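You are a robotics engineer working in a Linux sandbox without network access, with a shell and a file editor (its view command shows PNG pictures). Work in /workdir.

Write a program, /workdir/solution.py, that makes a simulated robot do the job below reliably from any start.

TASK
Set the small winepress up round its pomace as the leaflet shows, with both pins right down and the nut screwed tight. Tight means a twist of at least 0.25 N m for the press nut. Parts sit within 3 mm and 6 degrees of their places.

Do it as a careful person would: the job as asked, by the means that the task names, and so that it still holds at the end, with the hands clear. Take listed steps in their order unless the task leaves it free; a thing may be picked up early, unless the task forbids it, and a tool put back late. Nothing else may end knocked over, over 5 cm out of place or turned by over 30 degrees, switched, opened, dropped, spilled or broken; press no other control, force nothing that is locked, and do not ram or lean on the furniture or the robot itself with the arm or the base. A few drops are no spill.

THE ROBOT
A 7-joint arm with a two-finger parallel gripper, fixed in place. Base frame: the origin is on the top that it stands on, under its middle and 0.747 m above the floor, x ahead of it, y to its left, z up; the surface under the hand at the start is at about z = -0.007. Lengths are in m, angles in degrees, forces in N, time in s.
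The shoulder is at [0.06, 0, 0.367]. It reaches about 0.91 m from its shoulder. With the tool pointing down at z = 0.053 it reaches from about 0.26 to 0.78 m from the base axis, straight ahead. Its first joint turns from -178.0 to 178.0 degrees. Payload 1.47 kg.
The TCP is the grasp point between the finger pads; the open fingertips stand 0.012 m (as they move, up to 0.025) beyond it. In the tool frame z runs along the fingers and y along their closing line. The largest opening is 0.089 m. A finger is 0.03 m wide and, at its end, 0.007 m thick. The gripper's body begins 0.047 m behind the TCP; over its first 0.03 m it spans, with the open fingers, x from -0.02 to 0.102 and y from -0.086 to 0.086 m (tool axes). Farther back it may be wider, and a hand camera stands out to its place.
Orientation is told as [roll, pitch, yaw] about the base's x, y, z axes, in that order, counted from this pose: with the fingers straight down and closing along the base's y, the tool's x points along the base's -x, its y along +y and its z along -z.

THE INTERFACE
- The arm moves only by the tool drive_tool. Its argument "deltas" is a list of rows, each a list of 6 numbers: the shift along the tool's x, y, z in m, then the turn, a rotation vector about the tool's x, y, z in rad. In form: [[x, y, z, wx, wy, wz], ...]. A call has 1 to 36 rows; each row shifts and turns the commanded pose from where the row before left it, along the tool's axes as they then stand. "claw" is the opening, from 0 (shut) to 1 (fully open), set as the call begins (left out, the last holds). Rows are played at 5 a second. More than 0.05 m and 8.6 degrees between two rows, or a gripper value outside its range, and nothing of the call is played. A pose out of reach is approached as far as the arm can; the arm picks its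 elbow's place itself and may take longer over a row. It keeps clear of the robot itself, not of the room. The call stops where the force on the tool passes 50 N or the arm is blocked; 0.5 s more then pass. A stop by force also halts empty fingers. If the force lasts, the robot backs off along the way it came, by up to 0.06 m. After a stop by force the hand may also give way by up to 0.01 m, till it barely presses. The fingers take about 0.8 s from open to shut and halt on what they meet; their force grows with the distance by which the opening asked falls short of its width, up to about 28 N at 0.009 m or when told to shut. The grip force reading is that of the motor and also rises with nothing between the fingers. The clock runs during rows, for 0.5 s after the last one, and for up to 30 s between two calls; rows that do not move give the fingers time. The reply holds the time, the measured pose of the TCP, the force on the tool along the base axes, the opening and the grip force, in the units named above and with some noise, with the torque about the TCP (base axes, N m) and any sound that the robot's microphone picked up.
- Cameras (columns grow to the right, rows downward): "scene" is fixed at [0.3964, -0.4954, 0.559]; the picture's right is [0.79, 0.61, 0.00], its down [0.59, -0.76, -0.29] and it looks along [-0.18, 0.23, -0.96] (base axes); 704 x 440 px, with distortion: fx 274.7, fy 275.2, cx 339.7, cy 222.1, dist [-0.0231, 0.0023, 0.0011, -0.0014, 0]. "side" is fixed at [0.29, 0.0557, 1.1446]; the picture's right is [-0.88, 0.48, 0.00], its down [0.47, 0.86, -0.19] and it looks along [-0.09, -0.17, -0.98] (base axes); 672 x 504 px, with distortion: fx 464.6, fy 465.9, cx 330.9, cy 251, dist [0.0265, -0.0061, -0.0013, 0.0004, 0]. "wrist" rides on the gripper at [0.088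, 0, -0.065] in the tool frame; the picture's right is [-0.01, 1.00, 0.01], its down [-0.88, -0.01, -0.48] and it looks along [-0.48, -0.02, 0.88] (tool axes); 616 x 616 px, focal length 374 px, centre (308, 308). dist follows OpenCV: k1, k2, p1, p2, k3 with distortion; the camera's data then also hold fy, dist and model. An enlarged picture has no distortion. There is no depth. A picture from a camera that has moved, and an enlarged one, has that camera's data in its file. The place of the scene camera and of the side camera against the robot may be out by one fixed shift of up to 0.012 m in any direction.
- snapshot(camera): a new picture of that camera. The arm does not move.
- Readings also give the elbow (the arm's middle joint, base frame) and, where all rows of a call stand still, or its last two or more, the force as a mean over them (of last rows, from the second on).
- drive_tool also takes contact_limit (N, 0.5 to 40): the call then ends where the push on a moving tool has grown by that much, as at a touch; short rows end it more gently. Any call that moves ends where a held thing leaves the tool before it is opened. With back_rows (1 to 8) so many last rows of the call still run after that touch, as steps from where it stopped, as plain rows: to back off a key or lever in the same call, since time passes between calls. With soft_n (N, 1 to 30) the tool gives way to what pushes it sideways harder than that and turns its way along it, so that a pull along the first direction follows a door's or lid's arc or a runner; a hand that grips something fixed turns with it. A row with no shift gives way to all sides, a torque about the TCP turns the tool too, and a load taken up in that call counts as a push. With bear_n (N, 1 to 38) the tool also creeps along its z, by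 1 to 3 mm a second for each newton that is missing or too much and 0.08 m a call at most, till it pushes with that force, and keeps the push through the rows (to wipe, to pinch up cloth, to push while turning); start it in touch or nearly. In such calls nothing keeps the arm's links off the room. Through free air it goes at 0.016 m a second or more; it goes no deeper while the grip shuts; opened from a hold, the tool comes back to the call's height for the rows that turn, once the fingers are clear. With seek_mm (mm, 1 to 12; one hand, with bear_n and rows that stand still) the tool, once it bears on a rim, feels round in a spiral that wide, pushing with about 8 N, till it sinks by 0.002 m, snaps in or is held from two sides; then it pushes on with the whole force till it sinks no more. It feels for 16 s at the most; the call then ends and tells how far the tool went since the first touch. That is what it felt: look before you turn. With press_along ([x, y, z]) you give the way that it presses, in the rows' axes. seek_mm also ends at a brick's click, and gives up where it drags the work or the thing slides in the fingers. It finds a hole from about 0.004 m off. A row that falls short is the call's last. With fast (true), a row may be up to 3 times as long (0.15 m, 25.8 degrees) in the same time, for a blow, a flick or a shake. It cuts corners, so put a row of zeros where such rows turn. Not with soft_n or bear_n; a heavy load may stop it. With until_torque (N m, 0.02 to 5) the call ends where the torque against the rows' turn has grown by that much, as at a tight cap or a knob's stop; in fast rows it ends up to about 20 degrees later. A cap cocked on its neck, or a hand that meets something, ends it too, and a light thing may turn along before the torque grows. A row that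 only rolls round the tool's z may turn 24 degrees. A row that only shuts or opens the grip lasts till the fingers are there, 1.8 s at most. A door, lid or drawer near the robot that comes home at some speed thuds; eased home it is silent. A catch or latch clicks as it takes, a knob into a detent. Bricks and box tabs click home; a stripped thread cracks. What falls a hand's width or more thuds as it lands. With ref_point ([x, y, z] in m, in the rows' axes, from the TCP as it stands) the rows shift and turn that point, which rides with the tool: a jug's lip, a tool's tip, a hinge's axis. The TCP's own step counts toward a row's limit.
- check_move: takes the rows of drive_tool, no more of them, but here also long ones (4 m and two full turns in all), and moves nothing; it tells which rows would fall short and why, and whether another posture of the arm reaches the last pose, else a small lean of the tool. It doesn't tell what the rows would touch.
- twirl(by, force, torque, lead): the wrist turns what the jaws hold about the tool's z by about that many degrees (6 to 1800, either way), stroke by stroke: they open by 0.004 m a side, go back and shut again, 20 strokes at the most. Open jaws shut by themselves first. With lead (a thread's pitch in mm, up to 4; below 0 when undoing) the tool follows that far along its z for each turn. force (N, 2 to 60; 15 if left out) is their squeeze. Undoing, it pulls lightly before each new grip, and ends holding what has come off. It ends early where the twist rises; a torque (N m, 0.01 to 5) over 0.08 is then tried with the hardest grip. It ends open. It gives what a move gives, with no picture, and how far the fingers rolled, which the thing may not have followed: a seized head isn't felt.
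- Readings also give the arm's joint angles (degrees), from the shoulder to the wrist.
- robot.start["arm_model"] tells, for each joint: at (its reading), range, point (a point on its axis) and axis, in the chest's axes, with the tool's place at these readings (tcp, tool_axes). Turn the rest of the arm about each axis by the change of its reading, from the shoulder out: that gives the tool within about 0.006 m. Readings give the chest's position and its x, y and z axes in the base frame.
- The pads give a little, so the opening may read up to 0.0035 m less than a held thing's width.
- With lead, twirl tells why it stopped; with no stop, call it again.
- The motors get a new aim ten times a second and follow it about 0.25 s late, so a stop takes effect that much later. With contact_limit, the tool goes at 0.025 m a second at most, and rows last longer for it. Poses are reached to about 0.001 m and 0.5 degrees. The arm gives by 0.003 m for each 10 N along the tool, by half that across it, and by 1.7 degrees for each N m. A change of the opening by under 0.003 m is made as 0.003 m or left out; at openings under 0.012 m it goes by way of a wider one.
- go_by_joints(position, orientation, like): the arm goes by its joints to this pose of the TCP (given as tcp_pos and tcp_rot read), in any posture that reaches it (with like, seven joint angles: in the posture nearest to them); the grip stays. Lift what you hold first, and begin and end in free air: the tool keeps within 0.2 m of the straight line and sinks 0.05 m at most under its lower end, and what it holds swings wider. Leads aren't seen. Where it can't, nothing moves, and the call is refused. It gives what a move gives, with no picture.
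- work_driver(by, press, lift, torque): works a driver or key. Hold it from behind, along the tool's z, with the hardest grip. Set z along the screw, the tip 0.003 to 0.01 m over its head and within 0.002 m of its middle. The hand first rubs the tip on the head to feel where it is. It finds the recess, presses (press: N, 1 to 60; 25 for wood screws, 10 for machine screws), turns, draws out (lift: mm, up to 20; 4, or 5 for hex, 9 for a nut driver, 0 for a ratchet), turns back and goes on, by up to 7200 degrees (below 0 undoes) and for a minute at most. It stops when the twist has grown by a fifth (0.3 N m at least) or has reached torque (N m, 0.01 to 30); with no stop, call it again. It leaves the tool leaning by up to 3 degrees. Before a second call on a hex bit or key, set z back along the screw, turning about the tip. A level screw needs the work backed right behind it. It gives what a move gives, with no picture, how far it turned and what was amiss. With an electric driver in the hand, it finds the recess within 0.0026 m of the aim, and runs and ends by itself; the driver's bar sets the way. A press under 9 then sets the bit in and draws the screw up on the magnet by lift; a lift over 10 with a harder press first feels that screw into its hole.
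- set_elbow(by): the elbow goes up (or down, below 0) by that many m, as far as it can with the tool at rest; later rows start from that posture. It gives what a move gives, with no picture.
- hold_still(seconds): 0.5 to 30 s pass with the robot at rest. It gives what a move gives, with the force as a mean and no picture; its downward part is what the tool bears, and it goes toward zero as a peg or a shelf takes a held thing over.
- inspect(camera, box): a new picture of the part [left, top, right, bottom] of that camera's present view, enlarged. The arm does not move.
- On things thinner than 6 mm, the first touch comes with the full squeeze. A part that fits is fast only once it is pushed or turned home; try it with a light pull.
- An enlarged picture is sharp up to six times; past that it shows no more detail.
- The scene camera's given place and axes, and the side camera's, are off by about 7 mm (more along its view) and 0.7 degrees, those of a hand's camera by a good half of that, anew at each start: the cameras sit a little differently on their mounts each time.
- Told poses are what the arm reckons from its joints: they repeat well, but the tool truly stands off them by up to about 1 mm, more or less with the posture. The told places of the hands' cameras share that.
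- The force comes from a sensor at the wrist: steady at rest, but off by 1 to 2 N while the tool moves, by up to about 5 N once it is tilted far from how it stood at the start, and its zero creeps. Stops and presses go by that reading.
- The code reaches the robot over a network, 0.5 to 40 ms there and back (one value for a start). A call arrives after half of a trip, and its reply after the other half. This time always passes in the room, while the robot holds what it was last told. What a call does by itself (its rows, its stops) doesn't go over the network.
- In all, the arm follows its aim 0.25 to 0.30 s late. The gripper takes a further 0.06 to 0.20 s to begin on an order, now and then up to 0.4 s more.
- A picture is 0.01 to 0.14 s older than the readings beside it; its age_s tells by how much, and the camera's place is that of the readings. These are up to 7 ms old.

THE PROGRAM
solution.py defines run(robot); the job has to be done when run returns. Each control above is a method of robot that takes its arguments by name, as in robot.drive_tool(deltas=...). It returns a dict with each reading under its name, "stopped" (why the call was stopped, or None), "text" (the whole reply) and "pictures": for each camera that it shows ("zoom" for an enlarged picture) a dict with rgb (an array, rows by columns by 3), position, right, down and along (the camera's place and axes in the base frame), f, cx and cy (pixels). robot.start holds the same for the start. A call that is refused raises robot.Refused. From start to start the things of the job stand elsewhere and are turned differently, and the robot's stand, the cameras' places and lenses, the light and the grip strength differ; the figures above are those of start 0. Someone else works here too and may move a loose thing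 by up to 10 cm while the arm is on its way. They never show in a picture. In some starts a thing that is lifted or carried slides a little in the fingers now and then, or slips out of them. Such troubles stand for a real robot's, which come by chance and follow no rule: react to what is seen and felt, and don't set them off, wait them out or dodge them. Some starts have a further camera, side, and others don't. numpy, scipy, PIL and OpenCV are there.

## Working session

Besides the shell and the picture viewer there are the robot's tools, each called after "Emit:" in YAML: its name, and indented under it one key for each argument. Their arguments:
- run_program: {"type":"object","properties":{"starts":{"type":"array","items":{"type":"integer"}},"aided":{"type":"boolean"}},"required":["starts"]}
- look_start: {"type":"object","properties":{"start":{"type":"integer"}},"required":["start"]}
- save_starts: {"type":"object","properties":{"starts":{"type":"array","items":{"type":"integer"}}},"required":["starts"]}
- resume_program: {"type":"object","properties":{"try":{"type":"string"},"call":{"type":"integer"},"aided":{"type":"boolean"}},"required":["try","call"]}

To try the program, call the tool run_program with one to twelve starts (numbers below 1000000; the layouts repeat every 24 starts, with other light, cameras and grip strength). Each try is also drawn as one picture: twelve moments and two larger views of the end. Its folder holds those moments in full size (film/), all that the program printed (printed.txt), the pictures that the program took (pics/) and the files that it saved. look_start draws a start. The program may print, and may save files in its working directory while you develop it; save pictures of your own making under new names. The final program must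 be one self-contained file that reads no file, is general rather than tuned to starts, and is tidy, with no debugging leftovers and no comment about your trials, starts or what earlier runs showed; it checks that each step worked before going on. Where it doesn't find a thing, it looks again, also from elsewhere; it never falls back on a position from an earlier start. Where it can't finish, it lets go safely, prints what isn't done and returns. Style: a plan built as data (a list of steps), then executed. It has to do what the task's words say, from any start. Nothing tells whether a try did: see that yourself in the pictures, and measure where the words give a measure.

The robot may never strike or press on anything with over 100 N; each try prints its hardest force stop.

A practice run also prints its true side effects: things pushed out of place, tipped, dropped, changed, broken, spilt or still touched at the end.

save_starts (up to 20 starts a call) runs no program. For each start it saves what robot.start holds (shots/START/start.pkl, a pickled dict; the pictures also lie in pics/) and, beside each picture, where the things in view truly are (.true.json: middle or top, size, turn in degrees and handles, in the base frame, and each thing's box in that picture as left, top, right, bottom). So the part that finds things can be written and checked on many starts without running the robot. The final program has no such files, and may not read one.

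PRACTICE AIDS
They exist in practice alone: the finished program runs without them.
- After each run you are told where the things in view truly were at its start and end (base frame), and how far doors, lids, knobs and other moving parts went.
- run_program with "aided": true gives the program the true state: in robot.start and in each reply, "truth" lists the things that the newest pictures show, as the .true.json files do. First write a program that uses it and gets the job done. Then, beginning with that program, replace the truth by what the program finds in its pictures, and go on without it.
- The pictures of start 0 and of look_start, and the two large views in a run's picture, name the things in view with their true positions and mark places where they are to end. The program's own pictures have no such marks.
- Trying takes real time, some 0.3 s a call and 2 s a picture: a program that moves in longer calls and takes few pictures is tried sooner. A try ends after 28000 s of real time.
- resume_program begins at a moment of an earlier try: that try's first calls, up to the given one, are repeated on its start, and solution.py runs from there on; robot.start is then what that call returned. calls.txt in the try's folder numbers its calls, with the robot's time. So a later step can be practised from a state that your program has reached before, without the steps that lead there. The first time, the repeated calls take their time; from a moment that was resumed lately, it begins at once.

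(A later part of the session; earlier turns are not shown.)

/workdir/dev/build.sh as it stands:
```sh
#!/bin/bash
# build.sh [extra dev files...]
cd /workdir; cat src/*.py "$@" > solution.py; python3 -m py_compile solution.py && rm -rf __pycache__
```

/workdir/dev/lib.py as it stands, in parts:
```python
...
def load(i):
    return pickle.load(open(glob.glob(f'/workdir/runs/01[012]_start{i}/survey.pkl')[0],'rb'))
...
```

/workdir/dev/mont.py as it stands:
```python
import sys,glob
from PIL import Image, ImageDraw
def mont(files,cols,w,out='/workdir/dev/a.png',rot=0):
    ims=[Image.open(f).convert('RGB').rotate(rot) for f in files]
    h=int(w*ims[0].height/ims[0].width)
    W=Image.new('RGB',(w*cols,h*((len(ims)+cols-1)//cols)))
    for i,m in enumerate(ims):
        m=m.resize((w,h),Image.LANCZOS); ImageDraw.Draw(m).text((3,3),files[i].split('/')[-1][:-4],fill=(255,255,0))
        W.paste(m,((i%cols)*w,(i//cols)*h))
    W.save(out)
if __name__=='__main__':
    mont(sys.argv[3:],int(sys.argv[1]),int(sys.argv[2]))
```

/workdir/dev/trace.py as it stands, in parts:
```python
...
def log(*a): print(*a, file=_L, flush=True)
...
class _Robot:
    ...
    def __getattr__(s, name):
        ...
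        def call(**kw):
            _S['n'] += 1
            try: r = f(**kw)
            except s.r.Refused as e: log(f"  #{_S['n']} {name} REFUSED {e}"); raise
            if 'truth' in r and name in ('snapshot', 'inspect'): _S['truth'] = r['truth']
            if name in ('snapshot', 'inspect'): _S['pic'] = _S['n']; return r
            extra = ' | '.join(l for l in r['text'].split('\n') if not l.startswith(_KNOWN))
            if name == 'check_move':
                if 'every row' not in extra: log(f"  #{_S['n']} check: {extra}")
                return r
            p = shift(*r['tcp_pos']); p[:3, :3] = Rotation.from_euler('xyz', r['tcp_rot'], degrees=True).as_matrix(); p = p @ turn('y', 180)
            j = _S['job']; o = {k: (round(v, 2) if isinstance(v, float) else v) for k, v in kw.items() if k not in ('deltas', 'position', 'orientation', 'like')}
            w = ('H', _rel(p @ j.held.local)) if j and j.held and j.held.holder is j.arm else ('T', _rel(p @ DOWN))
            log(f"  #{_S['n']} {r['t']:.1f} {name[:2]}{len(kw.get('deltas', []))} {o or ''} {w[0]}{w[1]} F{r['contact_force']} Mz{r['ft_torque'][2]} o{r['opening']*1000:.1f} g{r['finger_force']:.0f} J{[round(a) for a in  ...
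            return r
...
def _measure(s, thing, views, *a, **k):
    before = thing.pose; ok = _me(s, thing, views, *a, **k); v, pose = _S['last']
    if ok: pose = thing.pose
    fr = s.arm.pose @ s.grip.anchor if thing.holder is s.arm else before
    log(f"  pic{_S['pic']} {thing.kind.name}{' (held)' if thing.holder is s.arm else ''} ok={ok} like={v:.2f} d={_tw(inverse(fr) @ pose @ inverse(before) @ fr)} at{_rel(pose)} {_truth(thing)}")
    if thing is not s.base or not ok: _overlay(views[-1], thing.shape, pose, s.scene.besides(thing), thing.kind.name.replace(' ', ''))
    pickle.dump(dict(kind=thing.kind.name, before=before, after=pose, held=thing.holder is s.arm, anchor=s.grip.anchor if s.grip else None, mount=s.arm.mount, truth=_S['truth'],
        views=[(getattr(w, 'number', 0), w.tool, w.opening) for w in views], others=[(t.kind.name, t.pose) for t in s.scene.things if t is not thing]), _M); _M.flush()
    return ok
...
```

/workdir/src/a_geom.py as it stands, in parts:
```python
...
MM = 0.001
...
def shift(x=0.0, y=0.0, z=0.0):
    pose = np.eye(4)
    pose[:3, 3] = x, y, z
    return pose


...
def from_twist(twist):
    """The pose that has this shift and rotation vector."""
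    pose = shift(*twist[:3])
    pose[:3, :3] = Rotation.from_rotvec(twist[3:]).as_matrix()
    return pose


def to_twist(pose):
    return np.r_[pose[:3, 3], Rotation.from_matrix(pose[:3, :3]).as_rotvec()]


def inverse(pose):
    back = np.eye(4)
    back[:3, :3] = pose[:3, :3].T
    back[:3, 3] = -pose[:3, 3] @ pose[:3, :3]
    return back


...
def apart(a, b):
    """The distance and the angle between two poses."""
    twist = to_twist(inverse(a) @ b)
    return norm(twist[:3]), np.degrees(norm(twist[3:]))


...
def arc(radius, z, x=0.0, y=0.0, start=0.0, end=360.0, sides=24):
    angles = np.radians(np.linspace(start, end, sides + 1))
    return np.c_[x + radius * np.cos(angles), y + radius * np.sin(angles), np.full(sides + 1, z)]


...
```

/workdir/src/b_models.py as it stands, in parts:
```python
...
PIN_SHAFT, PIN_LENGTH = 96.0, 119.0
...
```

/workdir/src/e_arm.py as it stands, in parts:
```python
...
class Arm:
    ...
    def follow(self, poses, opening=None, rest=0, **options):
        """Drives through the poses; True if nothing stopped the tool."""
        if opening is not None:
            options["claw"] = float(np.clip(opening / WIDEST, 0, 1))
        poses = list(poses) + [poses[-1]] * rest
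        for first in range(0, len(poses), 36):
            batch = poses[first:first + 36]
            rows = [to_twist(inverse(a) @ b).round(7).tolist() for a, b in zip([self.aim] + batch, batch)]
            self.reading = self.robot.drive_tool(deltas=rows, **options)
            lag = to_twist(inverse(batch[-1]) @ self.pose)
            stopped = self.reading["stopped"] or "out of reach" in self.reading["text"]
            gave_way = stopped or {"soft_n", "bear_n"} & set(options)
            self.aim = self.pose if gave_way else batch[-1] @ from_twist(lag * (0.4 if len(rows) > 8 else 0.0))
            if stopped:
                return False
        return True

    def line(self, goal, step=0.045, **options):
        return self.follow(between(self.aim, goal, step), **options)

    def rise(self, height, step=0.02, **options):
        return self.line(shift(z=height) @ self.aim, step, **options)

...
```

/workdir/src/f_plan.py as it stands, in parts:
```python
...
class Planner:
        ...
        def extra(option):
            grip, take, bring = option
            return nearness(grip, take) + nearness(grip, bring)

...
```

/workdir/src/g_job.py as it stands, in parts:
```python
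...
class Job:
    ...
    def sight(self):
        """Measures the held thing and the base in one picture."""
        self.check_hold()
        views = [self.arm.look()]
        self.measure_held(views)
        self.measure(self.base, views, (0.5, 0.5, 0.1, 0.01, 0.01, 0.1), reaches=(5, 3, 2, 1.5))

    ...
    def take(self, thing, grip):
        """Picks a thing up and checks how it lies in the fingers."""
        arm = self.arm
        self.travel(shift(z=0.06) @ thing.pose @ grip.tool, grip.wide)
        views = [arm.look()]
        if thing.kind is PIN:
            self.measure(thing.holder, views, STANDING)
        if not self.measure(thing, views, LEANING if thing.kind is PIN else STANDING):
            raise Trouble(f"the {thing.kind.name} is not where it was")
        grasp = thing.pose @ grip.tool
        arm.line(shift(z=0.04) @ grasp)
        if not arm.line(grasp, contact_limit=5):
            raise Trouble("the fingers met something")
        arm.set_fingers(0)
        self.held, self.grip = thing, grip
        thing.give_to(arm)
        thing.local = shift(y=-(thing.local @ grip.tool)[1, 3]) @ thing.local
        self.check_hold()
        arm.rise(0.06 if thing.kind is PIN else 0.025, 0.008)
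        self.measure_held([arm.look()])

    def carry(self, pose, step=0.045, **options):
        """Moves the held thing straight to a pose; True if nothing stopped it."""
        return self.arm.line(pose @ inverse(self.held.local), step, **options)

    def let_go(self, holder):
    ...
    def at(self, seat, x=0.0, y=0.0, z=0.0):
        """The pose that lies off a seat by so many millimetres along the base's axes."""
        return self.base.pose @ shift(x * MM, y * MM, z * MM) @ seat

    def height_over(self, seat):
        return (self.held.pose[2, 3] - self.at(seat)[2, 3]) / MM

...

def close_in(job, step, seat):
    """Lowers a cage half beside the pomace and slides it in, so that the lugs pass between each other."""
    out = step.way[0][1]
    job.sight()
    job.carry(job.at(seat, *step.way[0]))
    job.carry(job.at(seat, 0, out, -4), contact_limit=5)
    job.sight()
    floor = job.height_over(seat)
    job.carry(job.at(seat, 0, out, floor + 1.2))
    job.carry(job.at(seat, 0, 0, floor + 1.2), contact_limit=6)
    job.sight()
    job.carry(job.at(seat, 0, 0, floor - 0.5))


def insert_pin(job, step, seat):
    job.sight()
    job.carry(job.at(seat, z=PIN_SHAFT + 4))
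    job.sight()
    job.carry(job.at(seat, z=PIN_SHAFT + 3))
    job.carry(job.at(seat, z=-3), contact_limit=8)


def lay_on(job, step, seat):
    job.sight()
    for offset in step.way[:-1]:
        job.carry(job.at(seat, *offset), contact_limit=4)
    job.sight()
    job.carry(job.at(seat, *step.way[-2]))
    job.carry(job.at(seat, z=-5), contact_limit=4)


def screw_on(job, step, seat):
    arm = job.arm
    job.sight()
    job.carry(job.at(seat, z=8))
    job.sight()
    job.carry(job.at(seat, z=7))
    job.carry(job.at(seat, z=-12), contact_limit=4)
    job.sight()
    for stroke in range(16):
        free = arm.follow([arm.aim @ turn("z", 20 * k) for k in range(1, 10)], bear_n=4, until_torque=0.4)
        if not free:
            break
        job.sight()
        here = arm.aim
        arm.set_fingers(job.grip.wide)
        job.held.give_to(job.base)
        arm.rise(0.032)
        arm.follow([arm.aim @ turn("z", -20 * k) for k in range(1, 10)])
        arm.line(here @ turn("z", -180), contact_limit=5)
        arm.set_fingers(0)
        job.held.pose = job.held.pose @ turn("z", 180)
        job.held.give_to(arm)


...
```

View /workdir/dev/a.png

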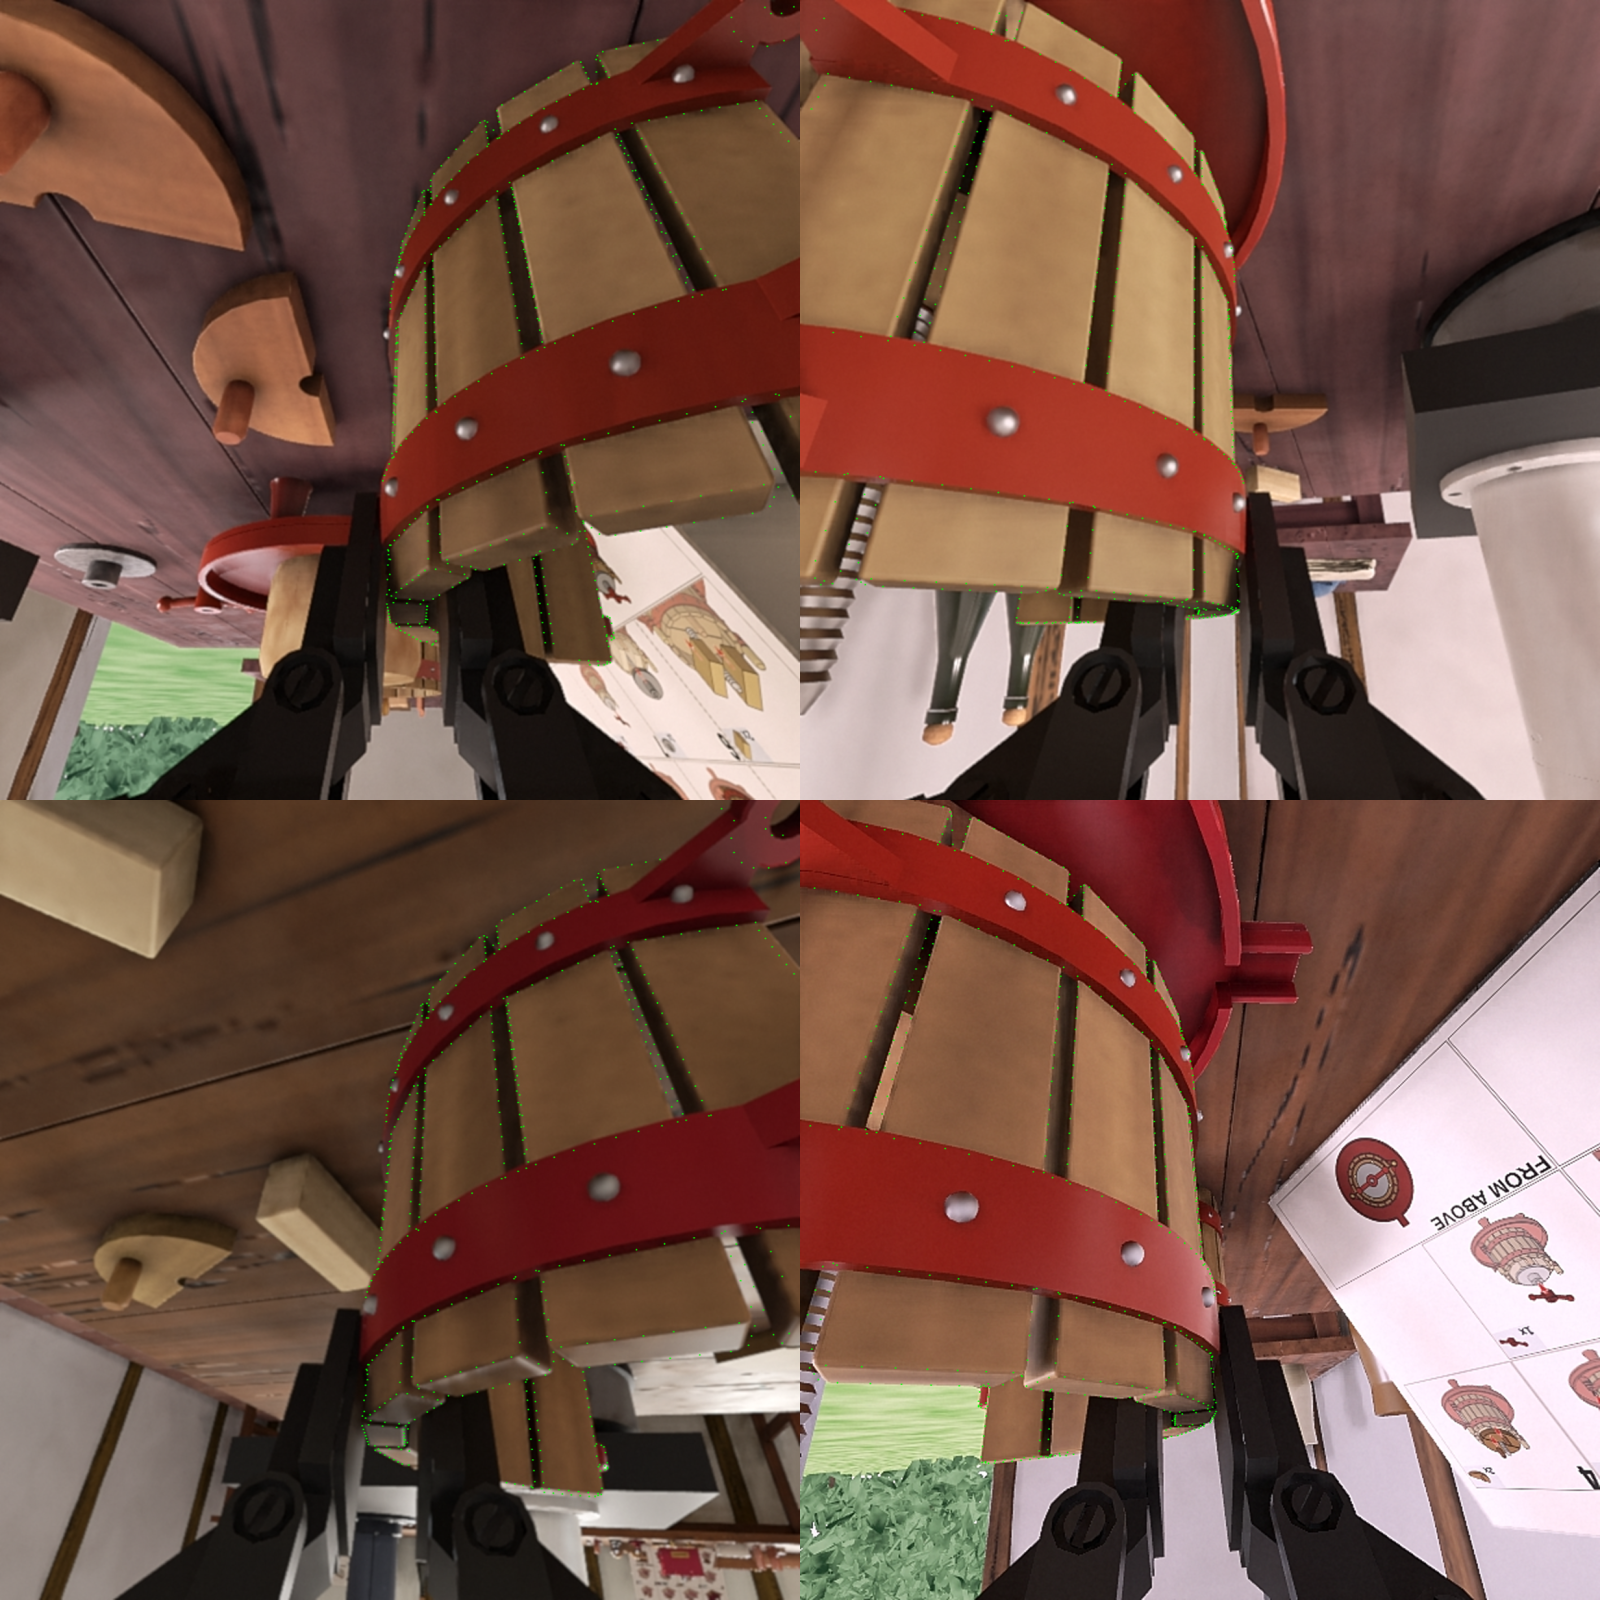

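```bash
cd /workdir && python3 - <<'EOF'
s=open('src/e_arm.py').read()
s=s.replace('''            lag = to_twist(inverse(batch[-1]) @ self.pose)
''','').replace("batch[-1] @ from_twist(lag * (0.4 if len(rows) > 8 else 0.0))","batch[-1]")
s=s.replace('''    def rise(self''','''    def steer(self, goal, step=0.045, **options):
        """Goes straight to a pose, allowing for how far the tool now stands off its aim."""
        return self.line(goal @ inverse(self.pose) @ self.aim, step, **options)

    def rise(self''')
open('src/e_arm.py','w').write(s)
s=open('src/g_job.py').read()
s=s.replace('''        thing.local = shift(y=-(thing.local @ grip.tool)[1, 3]) @ thing.local
''','')
s=s.replace("if not arm.line(grasp, contact_limit=5):","if not arm.steer(grasp, contact_limit=5):")
s=s.replace('''        return self.arm.line(pose @ inverse(self.held.local), step, **options)
''','''        return self.arm.steer(pose @ inverse(self.held.local), step, **options)

    def poise(self, pose):
        """Brings the held thing exactly to a pose close by."""
        for _ in range(3):
            distance, angle = apart(self.held.pose, pose)
            if distance < 0.3 * MM and angle < 0.25:
                break
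            self.carry(pose, contact_limit=6)
''')
old=s[s.index("def close_in("):s.index("def screw_on(")]
new='''def close_in(job, step, seat):
    """Lowers a cage half beside the pomace and slides it in, so that the lugs pass between each other."""
    out = step.way[0][1]
    job.sight()
    job.poise(job.at(seat, *step.way[0]))
    job.carry(job.at(seat, 0, out, 5), contact_limit=5)
    job.carry(job.at(seat, 0, out, -4), 1.5 * MM, contact_limit=3)
    job.sight()
    floor = job.height_over(seat)
    job.poise(job.at(seat, 0, out, floor + 1.2))
    job.carry(job.at(seat, 0, 0, floor + 1.2), contact_limit=6)
    job.sight()
    job.poise(job.at(seat, 0, 0, floor + 0.6))
    job.carry(job.at(seat, 0, 0, floor - 0.3))


def insert_pin(job, step, seat):
    job.sight()
    job.carry(job.at(seat, z=PIN_SHAFT + 6))
    job.sight()
    height, tries = PIN_SHAFT + 1, 0
    offsets = np.vstack([[[0, 0]], arc(0.9, 0, sides=6)[:-1, :2], arc(1.8, 0, sides=12)[:-1, :2]])
    while tries < len(offsets):
        job.poise(job.at(seat, *offsets[tries], height + 2))
        job.carry(job.at(seat, *offsets[tries], max(-4, height - 50)), 1.5 * MM, contact_limit=3)
        sunk = height - job.height_over(seat)
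        height -= sunk
        if height < 2:
            return
        tries = 0 if sunk > 4 else tries + 1


def lay_on(job, step, seat):
    job.sight()
    job.poise(job.at(seat, *step.way[0]))
    for offset in step.way[1:-1]:
        job.carry(job.at(seat, *offset), contact_limit=4)
    job.sight()
    job.poise(job.at(seat, *step.way[-2]))
    job.carry(job.at(seat, z=-5), 2 * MM, contact_limit=3)


'''
s=s.replace(old,new)
s=s.replace('''    job.carry(job.at(seat, z=7))
    job.carry(job.at(seat, z=-12), contact_limit=4)''','''    job.poise(job.at(seat, z=7))
    job.carry(job.at(seat, z=-12), 1.5 * MM, contact_limit=3)''')
open('src/g_job.py','w').write(s)
s=open('dev/trace.py').read()
s=s.replace("""J{[round(a) for a in r['joint angles']]} {extra[:260]}")""","""{[round(a) for a in r['joint angles']] if len(kw.get('deltas', 'x' * 9)) > 8 and 'contact_limit' not in kw else ''} {extra[:260]}".replace(', ', ',').replace('  ', ' ').replace('  ', ' ').replace("'", '').replace('contact_limit: ', 'cl'))""")
s=s.replace("""            if name == 'check_move':""","""            extra = extra.replace('the force on the tool changed by as much as was asked', 'touch').split('; the commanded pose')[0] + (' |' + extra.split('; the commanded pose')[1].split('|', 1)[1] if '; the commanded pose' in extra and '|' in extra.split('; the commanded pose')[1] else '')
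            if name == 'check_move':""")
s=s.replace("""    log(f"  pic{_S['pic']} {thing""","""    if thing is not s.base or not ok or apart(pose, before)[0] > .5 * MM: log(f"  pic{_S['pic']} {thing""")
open('dev/trace.py','w').write(s)
EOF
dev/build.sh dev/trace.py; python3 -c "
import pickle;print(pickle.load(open('shots/0/start.pkl','rb'))['arm_model']['range'])"
```

```text
[[-175.0, 175.0], [-116.0, 118.0], [-175.0, 175.0], [-3.0, 181.0], [-175.0, 175.0], [-95.0, 178.0], [-175.0, 175.0]]
```

Emit:
run_program:
  starts: [0,14,21]
  aided: true

```text
start 0: the program ran to its end; ended at 243 s after 167 calls; force stops 0; side effects: none; picture: runs/015_start0/film.png
truly, at the start (base frame, m): press base middle [0.287, -0.289, 0.102], turned -113.0 degrees; cage half middle [0.396, -0.005, 0.048], turned -97.0 degrees; cage half middle [0.296, -0.518, 0.048], turned 80.0 degrees; locking pin middle [0.208, -0.658, 0.058], turned -140.0 degrees; locking pin middle [0.241, -0.696, 0.058], turned -141.0 degrees; half-moon board middle [0.278, -0.067, 0.016], turned -95.0 degrees; press block middle [0.509, 0.072, 0.01], turned 16.0 degrees; half-moon board middle [0.26, 0.059, 0.016], turned 158.0 degrees; press block middle [0.301, 0.266, 0.01], turned 32.0 degrees; pressure plate middle [-0.004, -0.359, 0.007], turned 171.0 degrees; press nut middle [0.056, -0.479, 0.008], turned -6.0 degrees; pin block middle [0.225, -0.678, 0.013], turned -50.0 degrees; leaflet middle [0.519, -0.356, 0.126], turned -95.0 degrees
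truly, at the end (base frame, m): press base middle [0.287, -0.289, 0.102], turned -113.0 degrees; cage half middle [0.247, -0.271, 0.093], turned -114.0 degrees; cage half middle [0.305, -0.297, 0.093], turned 66.0 degrees; locking pin middle [0.241, -0.362, 0.1], turned -38.0 degrees; locking pin middle [0.31, -0.206, 0.1], turned -99.0 degrees; half-moon board middle [0.264, -0.05, 0.016], turned -61.0 degrees; press block middle [0.509, 0.072, 0.01], turned 16.0 degrees; half-moon board middle [0.304, -0.296, 0.136], turned 67.0 degrees; press block middle [0.301, 0.266, 0.01], turned 32.0 degrees; pressure plate middle [-0.004, -0.359, 0.007], turned 171.0 degrees; press nut middle [0.056, -0.479, 0.008], turned -6.0 degrees; leaflet middle [0.519, -0.356, 0.126], turned -95.0 degrees
ERR Trouble('the arm did not get there')

start 14: the program ran to its end; ended at 141 s after 95 calls; force stops 0; side effects: none; picture: runs/015_start14/film.png
truly, at the start (base frame, m): press base middle [0.316, -0.363, 0.099], turned -93.0 degrees; cage half middle [0.401, -0.043, 0.045], turned 164.0 degrees; cage half middle [0.411, -0.577, 0.045], turned 103.0 degrees; locking pin middle [0.326, -0.796, 0.055], turned -61.0 degrees; locking pin middle [0.372, -0.771, 0.055], turned -22.0 degrees; half-moon board middle [0.09, -0.231, 0.013], turned -52.0 degrees; press block middle [0.511, 0.06, 0.007], turned -43.0 degrees; half-moon board middle [0.308, 0.189, 0.013], turned 120.0 degrees; press block middle [0.326, 0.058, 0.007], turned -82.0 degrees; pressure plate middle [0.238, -0.606, 0.004], turned 92.0 degrees; press nut middle [0.075, -0.626, 0.005], turned -90.0 degrees; leaflet middle [0.614, -0.353, 0.123], turned -95.0 degrees; apple juice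 bottle middle [0.634, 0.114, 0.145], turned -121.0 degrees
truly, at the end (base frame, m): press base middle [0.316, -0.363, 0.099], turned -93.0 degrees; cage half middle [0.341, -0.366, 0.09], turned 82.0 degrees; cage half middle [0.273, -0.362, 0.09], turned -93.0 degrees; locking pin middle [0.313, -0.62, -0.004], turned 23.0 degrees; locking pin middle [0.373, -0.772, 0.055], turned -22.0 degrees; half-moon board middle [0.09, -0.231, 0.013], turned -52.0 degrees; press block middle [0.511, 0.06, 0.007], turned -43.0 degrees; half-moon board middle [0.308, 0.189, 0.013], turned 120.0 degrees; press block middle [0.326, 0.058, 0.007], turned -82.0 degrees; pressure plate middle [0.238, -0.606, 0.004], turned 92.0 degrees; press nut middle [0.075, -0.626, 0.005], turned -90.0 degrees; pin block middle [0.349, -0.784, 0.01], turned 29.0 degrees; leaflet middle [0.614, -0.353, 0.123], turned -95.0 degrees
ERR Trouble('the arm did not get there')

start 21: the program ran to its end; ended at 61 s after 37 calls; force stops 0; side effects: none; picture: runs/015_start21/film.png
truly, at the start (base frame, m): press base middle [0.355, 0.073, 0.099], turned -98.0 degrees; cage half middle [0.455, 0.298, 0.045], turned -67.0 degrees; cage half middle [0.402, -0.221, 0.045], turned 98.0 degrees; locking pin middle [0.292, -0.43, 0.055], turned -37.0 degrees; locking pin middle [0.333, -0.402, 0.055], turned -36.0 degrees; half-moon board middle [0.322, 0.255, 0.013], turned 169.0 degrees; press block middle [0.358, 0.395, 0.007], turned -96.0 degrees; half-moon board middle [0.217, -0.194, 0.013], turned -97.0 degrees; press block middle [0.388, 0.485, 0.007], turned 51.0 degrees; pressure plate middle [0.063, -0.216, 0.004], turned 9.0 degrees; press nut middle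 [0.202, 0.333, 0.005], turned 40.0 degrees; leaflet middle [0.659, -0.068, 0.123], turned -113.0 degrees
truly, at the end (base frame, m): press base middle [0.355, 0.073, 0.099], turned -98.0 degrees; cage half middle [0.391, 0.28, 0.041], turned -73.0 degrees; cage half middle [0.402, -0.221, 0.045], turned 98.0 degrees; locking pin middle [0.292, -0.43, 0.055], turned -37.0 degrees; locking pin middle [0.333, -0.402, 0.055], turned -36.0 degrees; half-moon board middle [0.312, 0.257, 0.013], turned 168.0 degrees; press block middle [0.358, 0.395, 0.007], turned -96.0 degrees; half-moon board middle [0.217, -0.194, 0.013], turned -97.0 degrees; press block middle [0.388, 0.485, 0.007], turned 51.0 degrees; pressure plate middle [0.063, -0.216, 0.004], turned 9.0 degrees; press nut middle [0.202, 0.333, 0.005], turned 40.0 degrees
ERR Trouble('the arm did not get there')
```

```bash
cd /workdir && sed -n '/^fetch..*first pin/,/^Traceback/p' runs/015_start0/log.txt | cut -c1-300; for s in 14 21; do echo; grep -B6 -m1 '^!!' runs/015_start$s/log.txt | cut -c1-400; done
```

```text
fetch ['first pin'] (next call 86)
  choose cost 0.4 w16 pick[ -75.8  715.5  120.9 -139.0    8.0    0.0] put[-64.0 410.5 164.4 -49.1   8.0   0.0] cpu 0.5
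  choose cost 0.1 w16 pick[ -77.5  672.5  121.8 -137.2   -0.0    0.0] put[-63.8 409.1 165.3 -49.3  -0.0   0.0] cpu 0.7
take ['pin', ''] (next call 86)
  route [0, 1, 14, 0, 2] z[240, 240, 182] cpu 0.1
 #87 120.8 dr21 {claw: 0.38} T[ 369.8 82.7 188.1 -101.6 -0.0 -0.2] F[-0.3,-0.1,-0.1] Mz0.0 o34.1 g0 [-52,58,-45,66,40,70,119] 
  pic88 pin block ok=True like=0.93 d=[ 0.3  0.2  0.1 -0.0 -0.0  0.2] at[ 382.6  108.1    0.1 -116.5    0.0    0.0] err[ 0.3 -0.6 -0.1] yaw0.4 tilt 0.0/0
  pic88 pin ok=True like=0.81 d=[-1.1 -0.6 -0.1  0.6  1.2 -0.0] at[ 371.1   86.9    5.0 -101.5   -0.8   -1.0] err[ 1.7 -0.5 -0.7] yaw-74.6 tilt 1.3/1
 #89 121.6 dr1 T[ 367.9 81.1 169.4 -101.3 -0.9 -1.0] F[0.1,-0.1,0.5] Mz0.01 o34.1 g0 
 #90 123.7 dr1 {cl5} T[ 369.1 79.5 127.5 -101.4 -0.5 -1.1] F[-0.2,0.1,-0.1] Mz0.02 o34.1 g0 
 #91 124.8 dr1 {claw: 0.0} T[ 369.0 79.7 127.5 -101.3 -0.5 -1.1] F[-0.5,0.0,0.2] Mz0.01 o15.2 g28 
 #92 127.0 dr8 H[ 371.2 86.3 66.0 -101.5 -0.8 -1.1] F[-0.5,0.2,-0.9] Mz0.0 o15.2 g28 
  pic93 pin (held) ok=True like=0.87 d=[ 0.1 -0.1  0.2 -0.1  0.1  0.0] at[ 371.1   86.0   65.8 -101.5   -0.7   -1.0] err[ 0.8 -0.2 -0.9] yaw-74.6 tilt 1.2/1
  route [0, 3, 13, 1, 0] z[300, 300, 289] cpu 0.9
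 #95 132.7 dr21 H[ 85.0 -0.7 173.2 0.0 0.1 0.0] F[-0.3,0.0,-0.3] Mz0.01 o15.2 g28 [-16,-13,-46,133,-11,57,58] 
  pic96 pin (held) ok=True like=0.81 d=[ 0.1 -0.3  0.1  0.3  0.2 -0.1] at[ 85.4   0.1 173.1   0.1  -0.1  -0.3] err[ 0.4  0.3 -0.6] yaw-75.0 tilt 0.3/0
 #97 133.5 dr1 H[ 85.2 0.6 150.9 0.1 -0.1 -0.4] F[-0.3,0.0,-0.9] Mz0.01 o15.2 g28 
  pic98 pin (held) ok=True like=0.89 d=[-0.1 -0.1  0.1 -0.1  0.0 -0.0] at[ 85.1   0.6 150.7   0.1  -0.1  -0.3] err[ 0.9  0.5 -1.0] yaw-75.0 tilt 0.3/0
 #99 134.3 dr1 {cl6} H[ 84.6 0.2 147.2 0.1 0.2 0.2] F[-0.1,0.3,-0.7] Mz0.02 o15.2 g28 
 #100 135.2 dr1 {cl6} H[ 85.2 0.1 147.5 -0.1 -0.3 0.1] F[0.0,-0.3,-1.1] Mz0.01 o15.2 g27 
 #101 135.9 dr1 {cl6} H[ 86.2 -0.3 147.3 -0.2 -0.2 0.1] F[-0.5,-0.1,-0.6] Mz0.01 o15.2 g28 
 #102 143.4 dr35 {cl3} H[84.2 -0.4 95.7 -0.1 0.2 -0.1] F[-0.4,0.1,-0.5] Mz0.01 o15.2 g28 
 #103 144.2 dr1 {cl6} H[84.5 0.5 97.5 -0.1 0.2 -0.1] F[-0.2,-0.2,-0.8] Mz0.0 o15.2 g27 
 #104 144.9 dr1 {cl6} H[85.3 0.3 97.3 -0.1 -0.2 0.1] F[-0.2,0.1,-0.8] Mz0.0 o15.2 g28 
 #105 145.6 dr1 {cl6} H[85.5 -1.2 97.7 -0.2 -0.2 0.1] F[-0.3,0.3,-0.5] Mz0.01 o15.2 g28 
 #106 153.3 dr35 {cl3} H[84.0 -0.8 47.1 0.3 0.4 0.0] F[0.2,-0.6,0.3] Mz0.0 o15.2 g28 stopped in row 35: touch
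let_go ['press base'] (next call 107)
 #107 154.4 dr1 {claw: 0.27} H[83.8 -1.2 47.1 0.3 0.4 0.0] F[-0.2,0.0,-0.1] Mz0.0 o24.4 g0 
 #108 155.8 dr4 T[ 89.8 -1.1 230.6 0.4 0.7 0.4] F[0.0,-0.1,-0.5] Mz0.0 o24.4 g0 
verify ['pin', ''] (next call 109)
  pic109 pin ok=True like=0.74 d=[ 0.2 -0.2 -0.0 -0.1 -0.0 -0.0] at[84.1 -1.4 47.1  0.3  0.4  0.1] err[ 1.1  0.2 -0.6] yaw-74.8 tilt 0.4/0
fetch ['second pin'] (next call 110)
  choose cost 0.8 w16 pick[-74.7 719.2 124.6 -79.9 -10.0  -0.0] put[-38.0 321.6 168.0 -75.1 -10.0   0.0] cpu 0.6
take ['pin', ''] (next call 110)
  route [0, 0, 9, 0, 0] z[185] cpu 0.0
 #111 159.2 dr11 {claw: 0.38} T[386.9 134.7 192.1 -41.5 -7.2 6.7] F[0.0,0.0,-0.1] Mz-0.01 o34.3 g0 [-58,69,-40,41,28,76,74] 
  pic112 pin block ok=True like=0.87 d=[ 0.3 -0.3  0.1  0.0 -0.0 -0.0] at[ 382.0  107.5    0.1 -116.5   -0.0    0.0] err[ 0.3 -0.2 -0.0] yaw0.4 tilt 0.0/0
  pic112 pin ok=True like=0.83 d=[-1.0 -0.4 -0.0  1.0  0.3 -0.0] at[392.2 130.3   5.1 -41.5  -0.4  -0.9] err[ 0.6  0.3 -0.5] yaw-13.6 tilt 1.0/1
 #113 160.2 dr1 T[384.6 132.2 171.8 -41.7 -7.7 5.8] F[0.0,0.1,-0.4] Mz0.0 o34.3 g0 
 #114 162.3 dr1 {cl5} T[384.9 135.1 131.3 -41.7 -7.7 5.8] F[-0.3,0.0,-0.1] Mz0.01 o34.3 g0 
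 #115 163.4 dr1 {claw: 0.0} T[385.0 134.7 131.8 -41.8 -7.8 5.6] F[-0.4,-0.2,-0.3] Mz0.01 o15.6 g28 
 #116 165.6 dr8 H[392.3 129.5 64.9 -41.5 -0.4 -0.9] F[-0.3,0.2,-1.0] Mz0.01 o15.6 g28 
  pic117 pin (held) ok=True like=0.83 d=[ 0.3 -0.2  0.2  0.1  0.3  0.2] at[393.3 129.2  64.7 -41.6  -0.7  -0.8] err[ 0.4 -0.0  0.1] yaw-13.8 tilt 1.1/1
  route [6, 0, 12, 2, 0] z[360, 360, 293] cpu 1.1
 #119 172.0 dr24 H[-85.5 -1.0 174.1 -0.1 -0.0 0.1] F[-0.5,0.0,-0.6] Mz0.02 o15.6 g28 [6,-34,-34,148,-31,65,104] 
  pic120 pin (held) ok=True like=0.79 d=[ 0.5 -0.1  0.4 -0.1 -0.6 -0.2] at[-86.0  -1.2 173.8   0.1   0.6   0.3] err[0.2 0.3 0.1] yaw-14.1 tilt 0.7/0
 #121 172.9 dr1 H[-84.7 0.4 150.0 0.1 -0.1 0.0] F[-0.3,0.2,-0.8] Mz0.02 o15.6 g28 
  pic122 pin (held) ok=True like=0.88 d=[-0.2 -0.1  0.2  0.0  0.4 -0.1] at[-84.1   0.4 149.8   0.2  -0.5   0.0] err[-0.2  0.1  0.1] yaw-14.0 tilt 0.5/1
 #123 173.7 dr1 {cl6} H[-84.7 0.5 147.6 -0.3 -0.0 -0.2] F[-0.1,0.2,-1.0] Mz0.01 o15.6 g28 
 #124 174.4 dr1 {cl6} H[-85.4 -0.7 147.5 0.2 0.3 0.3] F[-0.3,0.3,-0.9] Mz0.02 o15.6 g28 
 #125 175.2 dr1 {cl6} H[-84.8 0.3 147.8 0.2 -0.0 -0.2] F[-0.2,0.2,-0.8] Mz0.0 o15.6 g28 
 #126 182.7 dr35 {cl3} H[-85.9 0.3 94.9 0.2 -0.0 -0.2] F[-0.3,0.0,-0.6] Mz0.02 o15.6 g28 
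 #127 183.4 dr1 {cl6} H[-84.8 -0.7 96.3 -0.4 -0.2 0.5] F[-0.4,0.0,-0.4] Mz0.01 o15.6 g28 
 #128 184.2 dr1 {cl6} H[-85.0 -0.5 97.0 0.3 -0.0 -0.2] F[-0.6,-0.1,-0.8] Mz0.01 o15.6 g28 
 #129 184.9 dr1 {cl6} H[-85.0 0.9 97.1 -0.3 0.2 0.1] F[0.0,-0.5,-0.4] Mz0.0 o15.6 g28 
 #130 192.0 dr35 {cl3} H[-86.1 0.8 49.0 -0.1 0.1 0.0] F[-0.4,-0.1,0.3] Mz0.01 o15.6 g28 stopped in row 33: touch
let_go ['press base'] (next call 131)
 #131 193.0 dr1 {claw: 0.27} H[-86.1 0.8 49.0 0.4 0.1 0.0] F[-0.3,0.1,-0.3] Mz0.02 o24.4 g0 
 #132 194.3 dr4 T[-95.6 -0.1 236.8 0.2 -9.7 -0.1] F[-0.4,0.2,-0.3] Mz0.01 o24.4 g0 
verify ['pin', ''] (next call 133)
  pic133 pin ok=True like=0.75 d=[ 0.1  0.4 -0.0 -0.0  0.0 -0.0] at[-86.0   1.2  48.9   0.4   0.1   0.1] err[ 1.1 -0.0  1.3] yaw-13.8 tilt 0.1/0
fetch ['first board'] (next call 134)
  choose cost 2.5 w15 pick[ 19.2 220.8  54.5  33.9  20.0   0.0] put[-49.8 398.4 174.0  11.6  20.0   0.0] cpu 0.8
  choose cost 4.8 w15 pick[-17.3 224.2  55.5  12.0  10.0   0.0] put[ -50.3  387.2  175.0 -152.9   10.0   -0.0] cpu 1.3
take ['board', ''] (next call 134)
  route [0, 0, 21, 0, 0] z[115] cpu 0.1
 #135 201.7 dr23 {claw: 0.37} T[-325.1 -149.4 122.9 166.9 -19.0 4.8] F[-0.4,0.2,0.0] Mz0.02 o32.3 g0 [77,-8,-54,163,-24,42,-8] 
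  pic136 board ok=True like=0.90 d=[-0.6  0.3 -0.0  0.0 -0.0 -0.1] at[-280.1 -149.3    0.1   91.2   -0.0    0.0] err[ 0.3 -0.0 -0.6] yaw-0.0 tilt 0.0/0
 #137 202.6 dr1 T[-325.1 -150.1 103.0 166.9 -19.0 4.8] F[-0.1,0.1,0.4] Mz0.02 o32.3 g0 
 #138 204.8 dr1 {cl5} T[-325.8 -148.0 61.6 165.9 -19.0 4.6] F[-0.3,0.1,-0.1] Mz0.01 o32.3 g0 
 #139 206.0 dr1 {claw: 0.0} T[-325.8 -148.0 61.6 165.9 -19.0 4.6] F[-0.3,0.0,0.0] Mz0.0 o14.3 g28 
 #140 207.3 dr4 H[-280.5 -148.8 25.5 91.1 0.1 -0.0] F[-0.2,0.0,-1.0] Mz0.0 o14.3 g28 
  pic141 board (held) ok=True like=0.82 d=[-0.1  0.0  0.0 -0.2 -0.3 -0.2] at[-280.2 -148.6   25.8   91.3   -0.3   -0.1] err[-0.1  0.9 -0.1] yaw0.1 tilt 0.3/0
  route [11, 0, 13, 0, 7] z[500, 500, 239] cpu 0.9
 #143 215.8 dr35 H[ -0.7 14.8 184.9 0.4 0.2 0.1] F[-0.2,0.1,-0.9] Mz-0.01 o14.3 g28 [70,-26,-110,116,-25,77,10] 
  pic144 board (held) ok=True like=0.93 d=[ 0.3  0.0  0.1 -0.1  0.6 -0.3] at[ -0.3  15.4 184.3   0.8   0.0  -0.5] err[ 0.4  0.5 -0.1] yaw0.6 tilt 0.5/0
 #145 216.6 dr1 {cl6} H[ 1.0 14.8 184.4 -0.0 -0.2 0.1] F[-0.2,0.1,-0.6] Mz-0.02 o14.3 g28 
 #146 217.4 dr1 {cl6} H[ -0.4 15.5 184.9 0.0 0.2 -0.1] F[-0.4,0.4,-0.8] Mz-0.02 o14.3 g28 
 #147 218.1 dr1 {cl6} H[ 0.6 15.0 183.5 0.0 0.2 -0.1] F[-0.3,0.2,-1.0] Mz-0.02 o14.3 g28 
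 #148 219.6 dr1 {cl4} H[ -0.4 1.0 165.6 -0.0 -0.2 0.1] F[-0.3,0.4,-0.6] Mz-0.01 o14.3 g28 
 #149 221.6 dr1 {cl4} H[ -0.3 0.7 128.8 0.1 -0.2 0.1] F[-0.7,0.4,-0.6] Mz-0.02 o14.3 g28 
  pic150 board (held) ok=True like=0.80 d=[-0.1 -0.1  0.1  0.3 -0.6  0.6] at[ -1.0   0.2 129.1  -0.6  -0.0   0.7] err[-0.1  0.5 -0.8] yaw0.2 tilt 0.6/0
  pic150 press base ok=True like=0.87 d=[-0.6  0.0 -0.1  0.0  0.0  0.0] at[ 0.0  0.0  0.0  0.0 -0.0  0.0] err[ 0.7  0.4 19.8] yaw-0.2 tilt 0.0/0
 #151 222.4 dr1 {cl6} H[ 0.0 0.4 130.0 -0.2 0.2 -0.0] F[-0.3,0.1,-0.7] Mz-0.01 o14.3 g28 
 #152 223.1 dr1 {cl6} H[ 0.3 1.3 129.7 -0.1 0.2 -0.0] F[-0.3,0.1,-0.8] Mz-0.01 o14.3 g29 
 #153 223.8 dr1 {cl6} H[ -0.6 2.0 129.4 -0.1 0.2 -0.0] F[-0.4,0.0,-0.7] Mz-0.03 o14.3 g28 
 #154 225.8 dr8 {cl3} H[ 0.3 0.7 119.7 0.1 -0.1 -0.1] F[-0.3,0.1,-0.4] Mz0.0 o14.3 g28 stopped in row 7: touch
let_go ['press base'] (next call 155)
 #155 226.7 dr1 {claw: 0.26} H[ 0.2 0.7 119.7 0.1 -0.1 -0.1] F[-0.3,0.3,-0.2] Mz0.0 o22.9 g0 
 #156 228.3 dr5 T[ 1.4 45.6 242.1 74.9 4.7 18.3] F[0.1,0.2,-0.2] Mz0.0 o22.9 g0 
verify ['board', ''] (next call 157)
  pic157 board ok=True like=0.80 d=[-0.4 -0.5  0.1 -0.2  0.2 -0.0] at[ -0.3   0.3 119.8   0.0   0.1   0.1] err[-0.4  0.5 -1.1] yaw-0.1 tilt 0.1/0
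fetch ['second board'] (next call 158)
  choose cost 4.8 w15 pick[-17.6 224.3  55.5  -2.8  10.0   0.0] put[-55.9 328.2 174.8  17.7  10.0   0.0] cpu 1.3
take ['board', ''] (next call 158)
  route [0, 2, 7, 0, 5] z[300, 300, 115] cpu 0.4
 #159 234.2 dr18 {claw: 0.37} T[-197.9 -88.3 122.5 93.1 -0.6 10.0] F[-0.3,0.1,0.0] Mz0.0 o32.8 g0 [34,-18,-60,169,-30,34,23] 
  pic160 board ok=True like=0.86 d=[ 0.0  0.3  0.0 -0.0 -0.0 -0.2] at[-209.3  -55.3    0.2 -162.4    0.0    0.0] err[ 0.3 -0.1 -0.6] yaw-0.5 tilt 0.0/0
 #161 235.0 dr1 T[-197.6 -88.7 102.8 93.1 -0.7 10.1] F[-0.4,0.0,-0.1] Mz-0.01 o32.8 g0 
 #162 237.1 dr1 {cl5} T[-198.1 -87.6 62.7 92.6 -0.6 10.1] F[-0.2,-0.2,0.3] Mz-0.01 o32.8 g0 
 #163 238.2 dr1 {claw: 0.0} T[-198.0 -87.8 62.6 92.7 -0.2 9.8] F[-0.1,0.1,-0.1] Mz0.0 o14.3 g27 
 #164 239.6 dr4 H[-209.2 -55.5 24.9 -162.5 0.1 0.1] F[-0.6,0.1,-0.5] Mz-0.01 o14.3 g28 
  pic165 board (held) ok=True like=0.85 d=[ 0.3 -0.1 -0.0  0.0  0.4 -0.1] at[-209.3  -54.9   25.1 -162.4    0.1   -0.2] err[ 0.5 -0.2 -0.8] yaw0.4 tilt 0.3/0
  route [11, 0, 6, 1, 7] z[500, 500, 500, 240] cpu 1.0
 #167 242.6 dr30 H[-213.6 -10.7 202.5 -162.5 -0.1 -0.3] F[0.1,-0.2,0.4] Mz-0.01 o0.0 g23 [30,-39,-45,152,-25,70,26] heard: thud | stopped in row 5: the held thing left the tool
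!! fetch: the arm did not get there
Traceback (most recent call last):

 #90 133.9 dr1 {cl5} T[420.4 38.5 135.3 16.2 -30.7 -9.8] F[0.2,0.2,0.4] Mz0.01 o34.0 g0 
 #91 135.1 dr1 {claw: 0.0} T[420.4 38.4 135.3 16.2 -30.7 -9.8] F[0.1,0.1,0.4] Mz0.0 o15.6 g28 
 #92 137.2 dr8 H[429.3 44.7 63.7 16.7 1.0 -0.5] F[0.2,0.2,-0.5] Mz0.0 o15.6 g28 
  pic93 pin (held) ok=True like=0.86 d=[ 0.1  0.2  0.5  0.0 -0.9  0.2] at[428.0  44.4  63.4  16.5   1.9  -0.4] err[1.1 0.5 0.7] yaw-15.1 tilt 1.9/1
  route [2, 0, 17, 0, 0] z[240, 293] cpu 0.5
 #95 140.8 dr22 H[262.4 39.7 146.8 80.1 0.5 0.9] F[0.4,-0.1,0.1] Mz0.01 o0.0 g22 [-106,40,40,90,10,42,-71] heard: thud | stopped in row 12: the held thing left the tool
!! fetch: the arm did not get there

 #32 55.9 dr1 {cl5} T[-223.6 47.8 113.5 -148.5 -21.3 -13.0] F[-0.1,-0.3,0.0] Mz-0.01 o29.7 g0 
 #33 57.1 dr1 {claw: 0.0} T[-223.2 47.4 113.6 -148.4 -21.4 -12.9] F[-0.7,-0.5,0.8] Mz0.0 o12.3 g28 
 #34 58.5 dr4 H[-252.7 106.4 24.6 -148.5 0.1 -0.1] F[0.1,-0.1,-2.1] Mz-0.03 o12.3 g28 
  pic35 cage half (held) ok=True like=0.89 d=[-0.0 -0.1  0.1 -0.6  0.0 -0.2] at[-253.4  106.7   25.0 -148.0    0.3   -0.4] err[ 0.1 -0.3  0.6] yaw-0.4 tilt 0.5/1
  route [0, 10, 26, 0, 8] z[500, 500, 195] cpu 1.0
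 #37 60.7 dr36 H[-254.1 106.7 131.7 -147.8 0.3 -0.5] F[-0.1,-0.2,-0.1] Mz-0.02 o0.0 g23 [51,13,-2,117,-25,64,-50] stopped in row 3: the held thing left the tool
!! fetch: the arm did not get there
```

```bash
cd /workdir && cat dev/t6.py | head -24; head -c 2500 runs/013_start2/printed.txt; for s in 0 14 21; do ls runs/015_start$s/film | tail -1; done; grep -l -i stic dev/*.py; python3 dev/mont.py 2 900 $(for s in 0 14 21; do ls runs/015_start$s/film/* | tail -1; done)
```

```text
def run(robot):
    arm=Arm(robot); K=arm.kinematics; L=open('log.txt','w')
    np.set_printoptions(suppress=True,precision=3,linewidth=170)
    def log(*a): print(*a,file=L,flush=True)
    def st(tag): log(tag,round(arm.reading['t'],1),K.to_polar(arm.pose),arm.reading['joint angles'],arm.reading['stopped'])
    arm.rise(0.45-arm.aim[2,3],0.045)
    p=K.to_polar(arm.aim)
    arm.take_posture(K.from_polar([p[0],0.42,0.5,0,-27,0]))
    go=lambda s:arm.follow(K.sweep([K.to_polar(arm.aim),np.array(s)]),24)
    go([-90,.3,.4,0,0,0]); arm.take_posture(arm.aim); st('top')
    go([-90,.3,.17,0,0,0]); st('low')
    P=[K.from_polar([-90,r,.17,0,0,0]) for r in np.arange(.29,.115,-.01)]
    log(robot.check_move(deltas=[to_twist(inverse(a)@b).tolist() for a,b in zip([arm.aim]+P,P)])['text'])
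    for r in (.25,.23,.21,.19,.17,.15):
        go([-90,r,.17,0,0,0]); st(r); log('   ',arm.reading['text'][:300].replace('\n',' | '))
    robot.snapshot(camera='scene')
    go([-90,.3,.17,0,0,0]); st('back')
    for z in (.25,.36):
      go([-90,.3,z,60,0,0]); arm.take_posture(arm.aim); st('std')
      pose=arm.aim; ang=Rotation.from_matrix((pose @ turn("y", 180))[:3, :3]).as_euler("xyz", degrees=True).tolist()
      for like in ([-90,0,0,130,-160,-50,100],):
        try:
            arm.reading=robot.go_by_joints(position=pose[:3,3].tolist(),orientation=ang,like=like); arm.aim=arm.pose; st('flip'); log('   ',arm.reading['text'][:300].replace('\n',' | '))
11_243s.png
11_141s.png
11_61s.png
```

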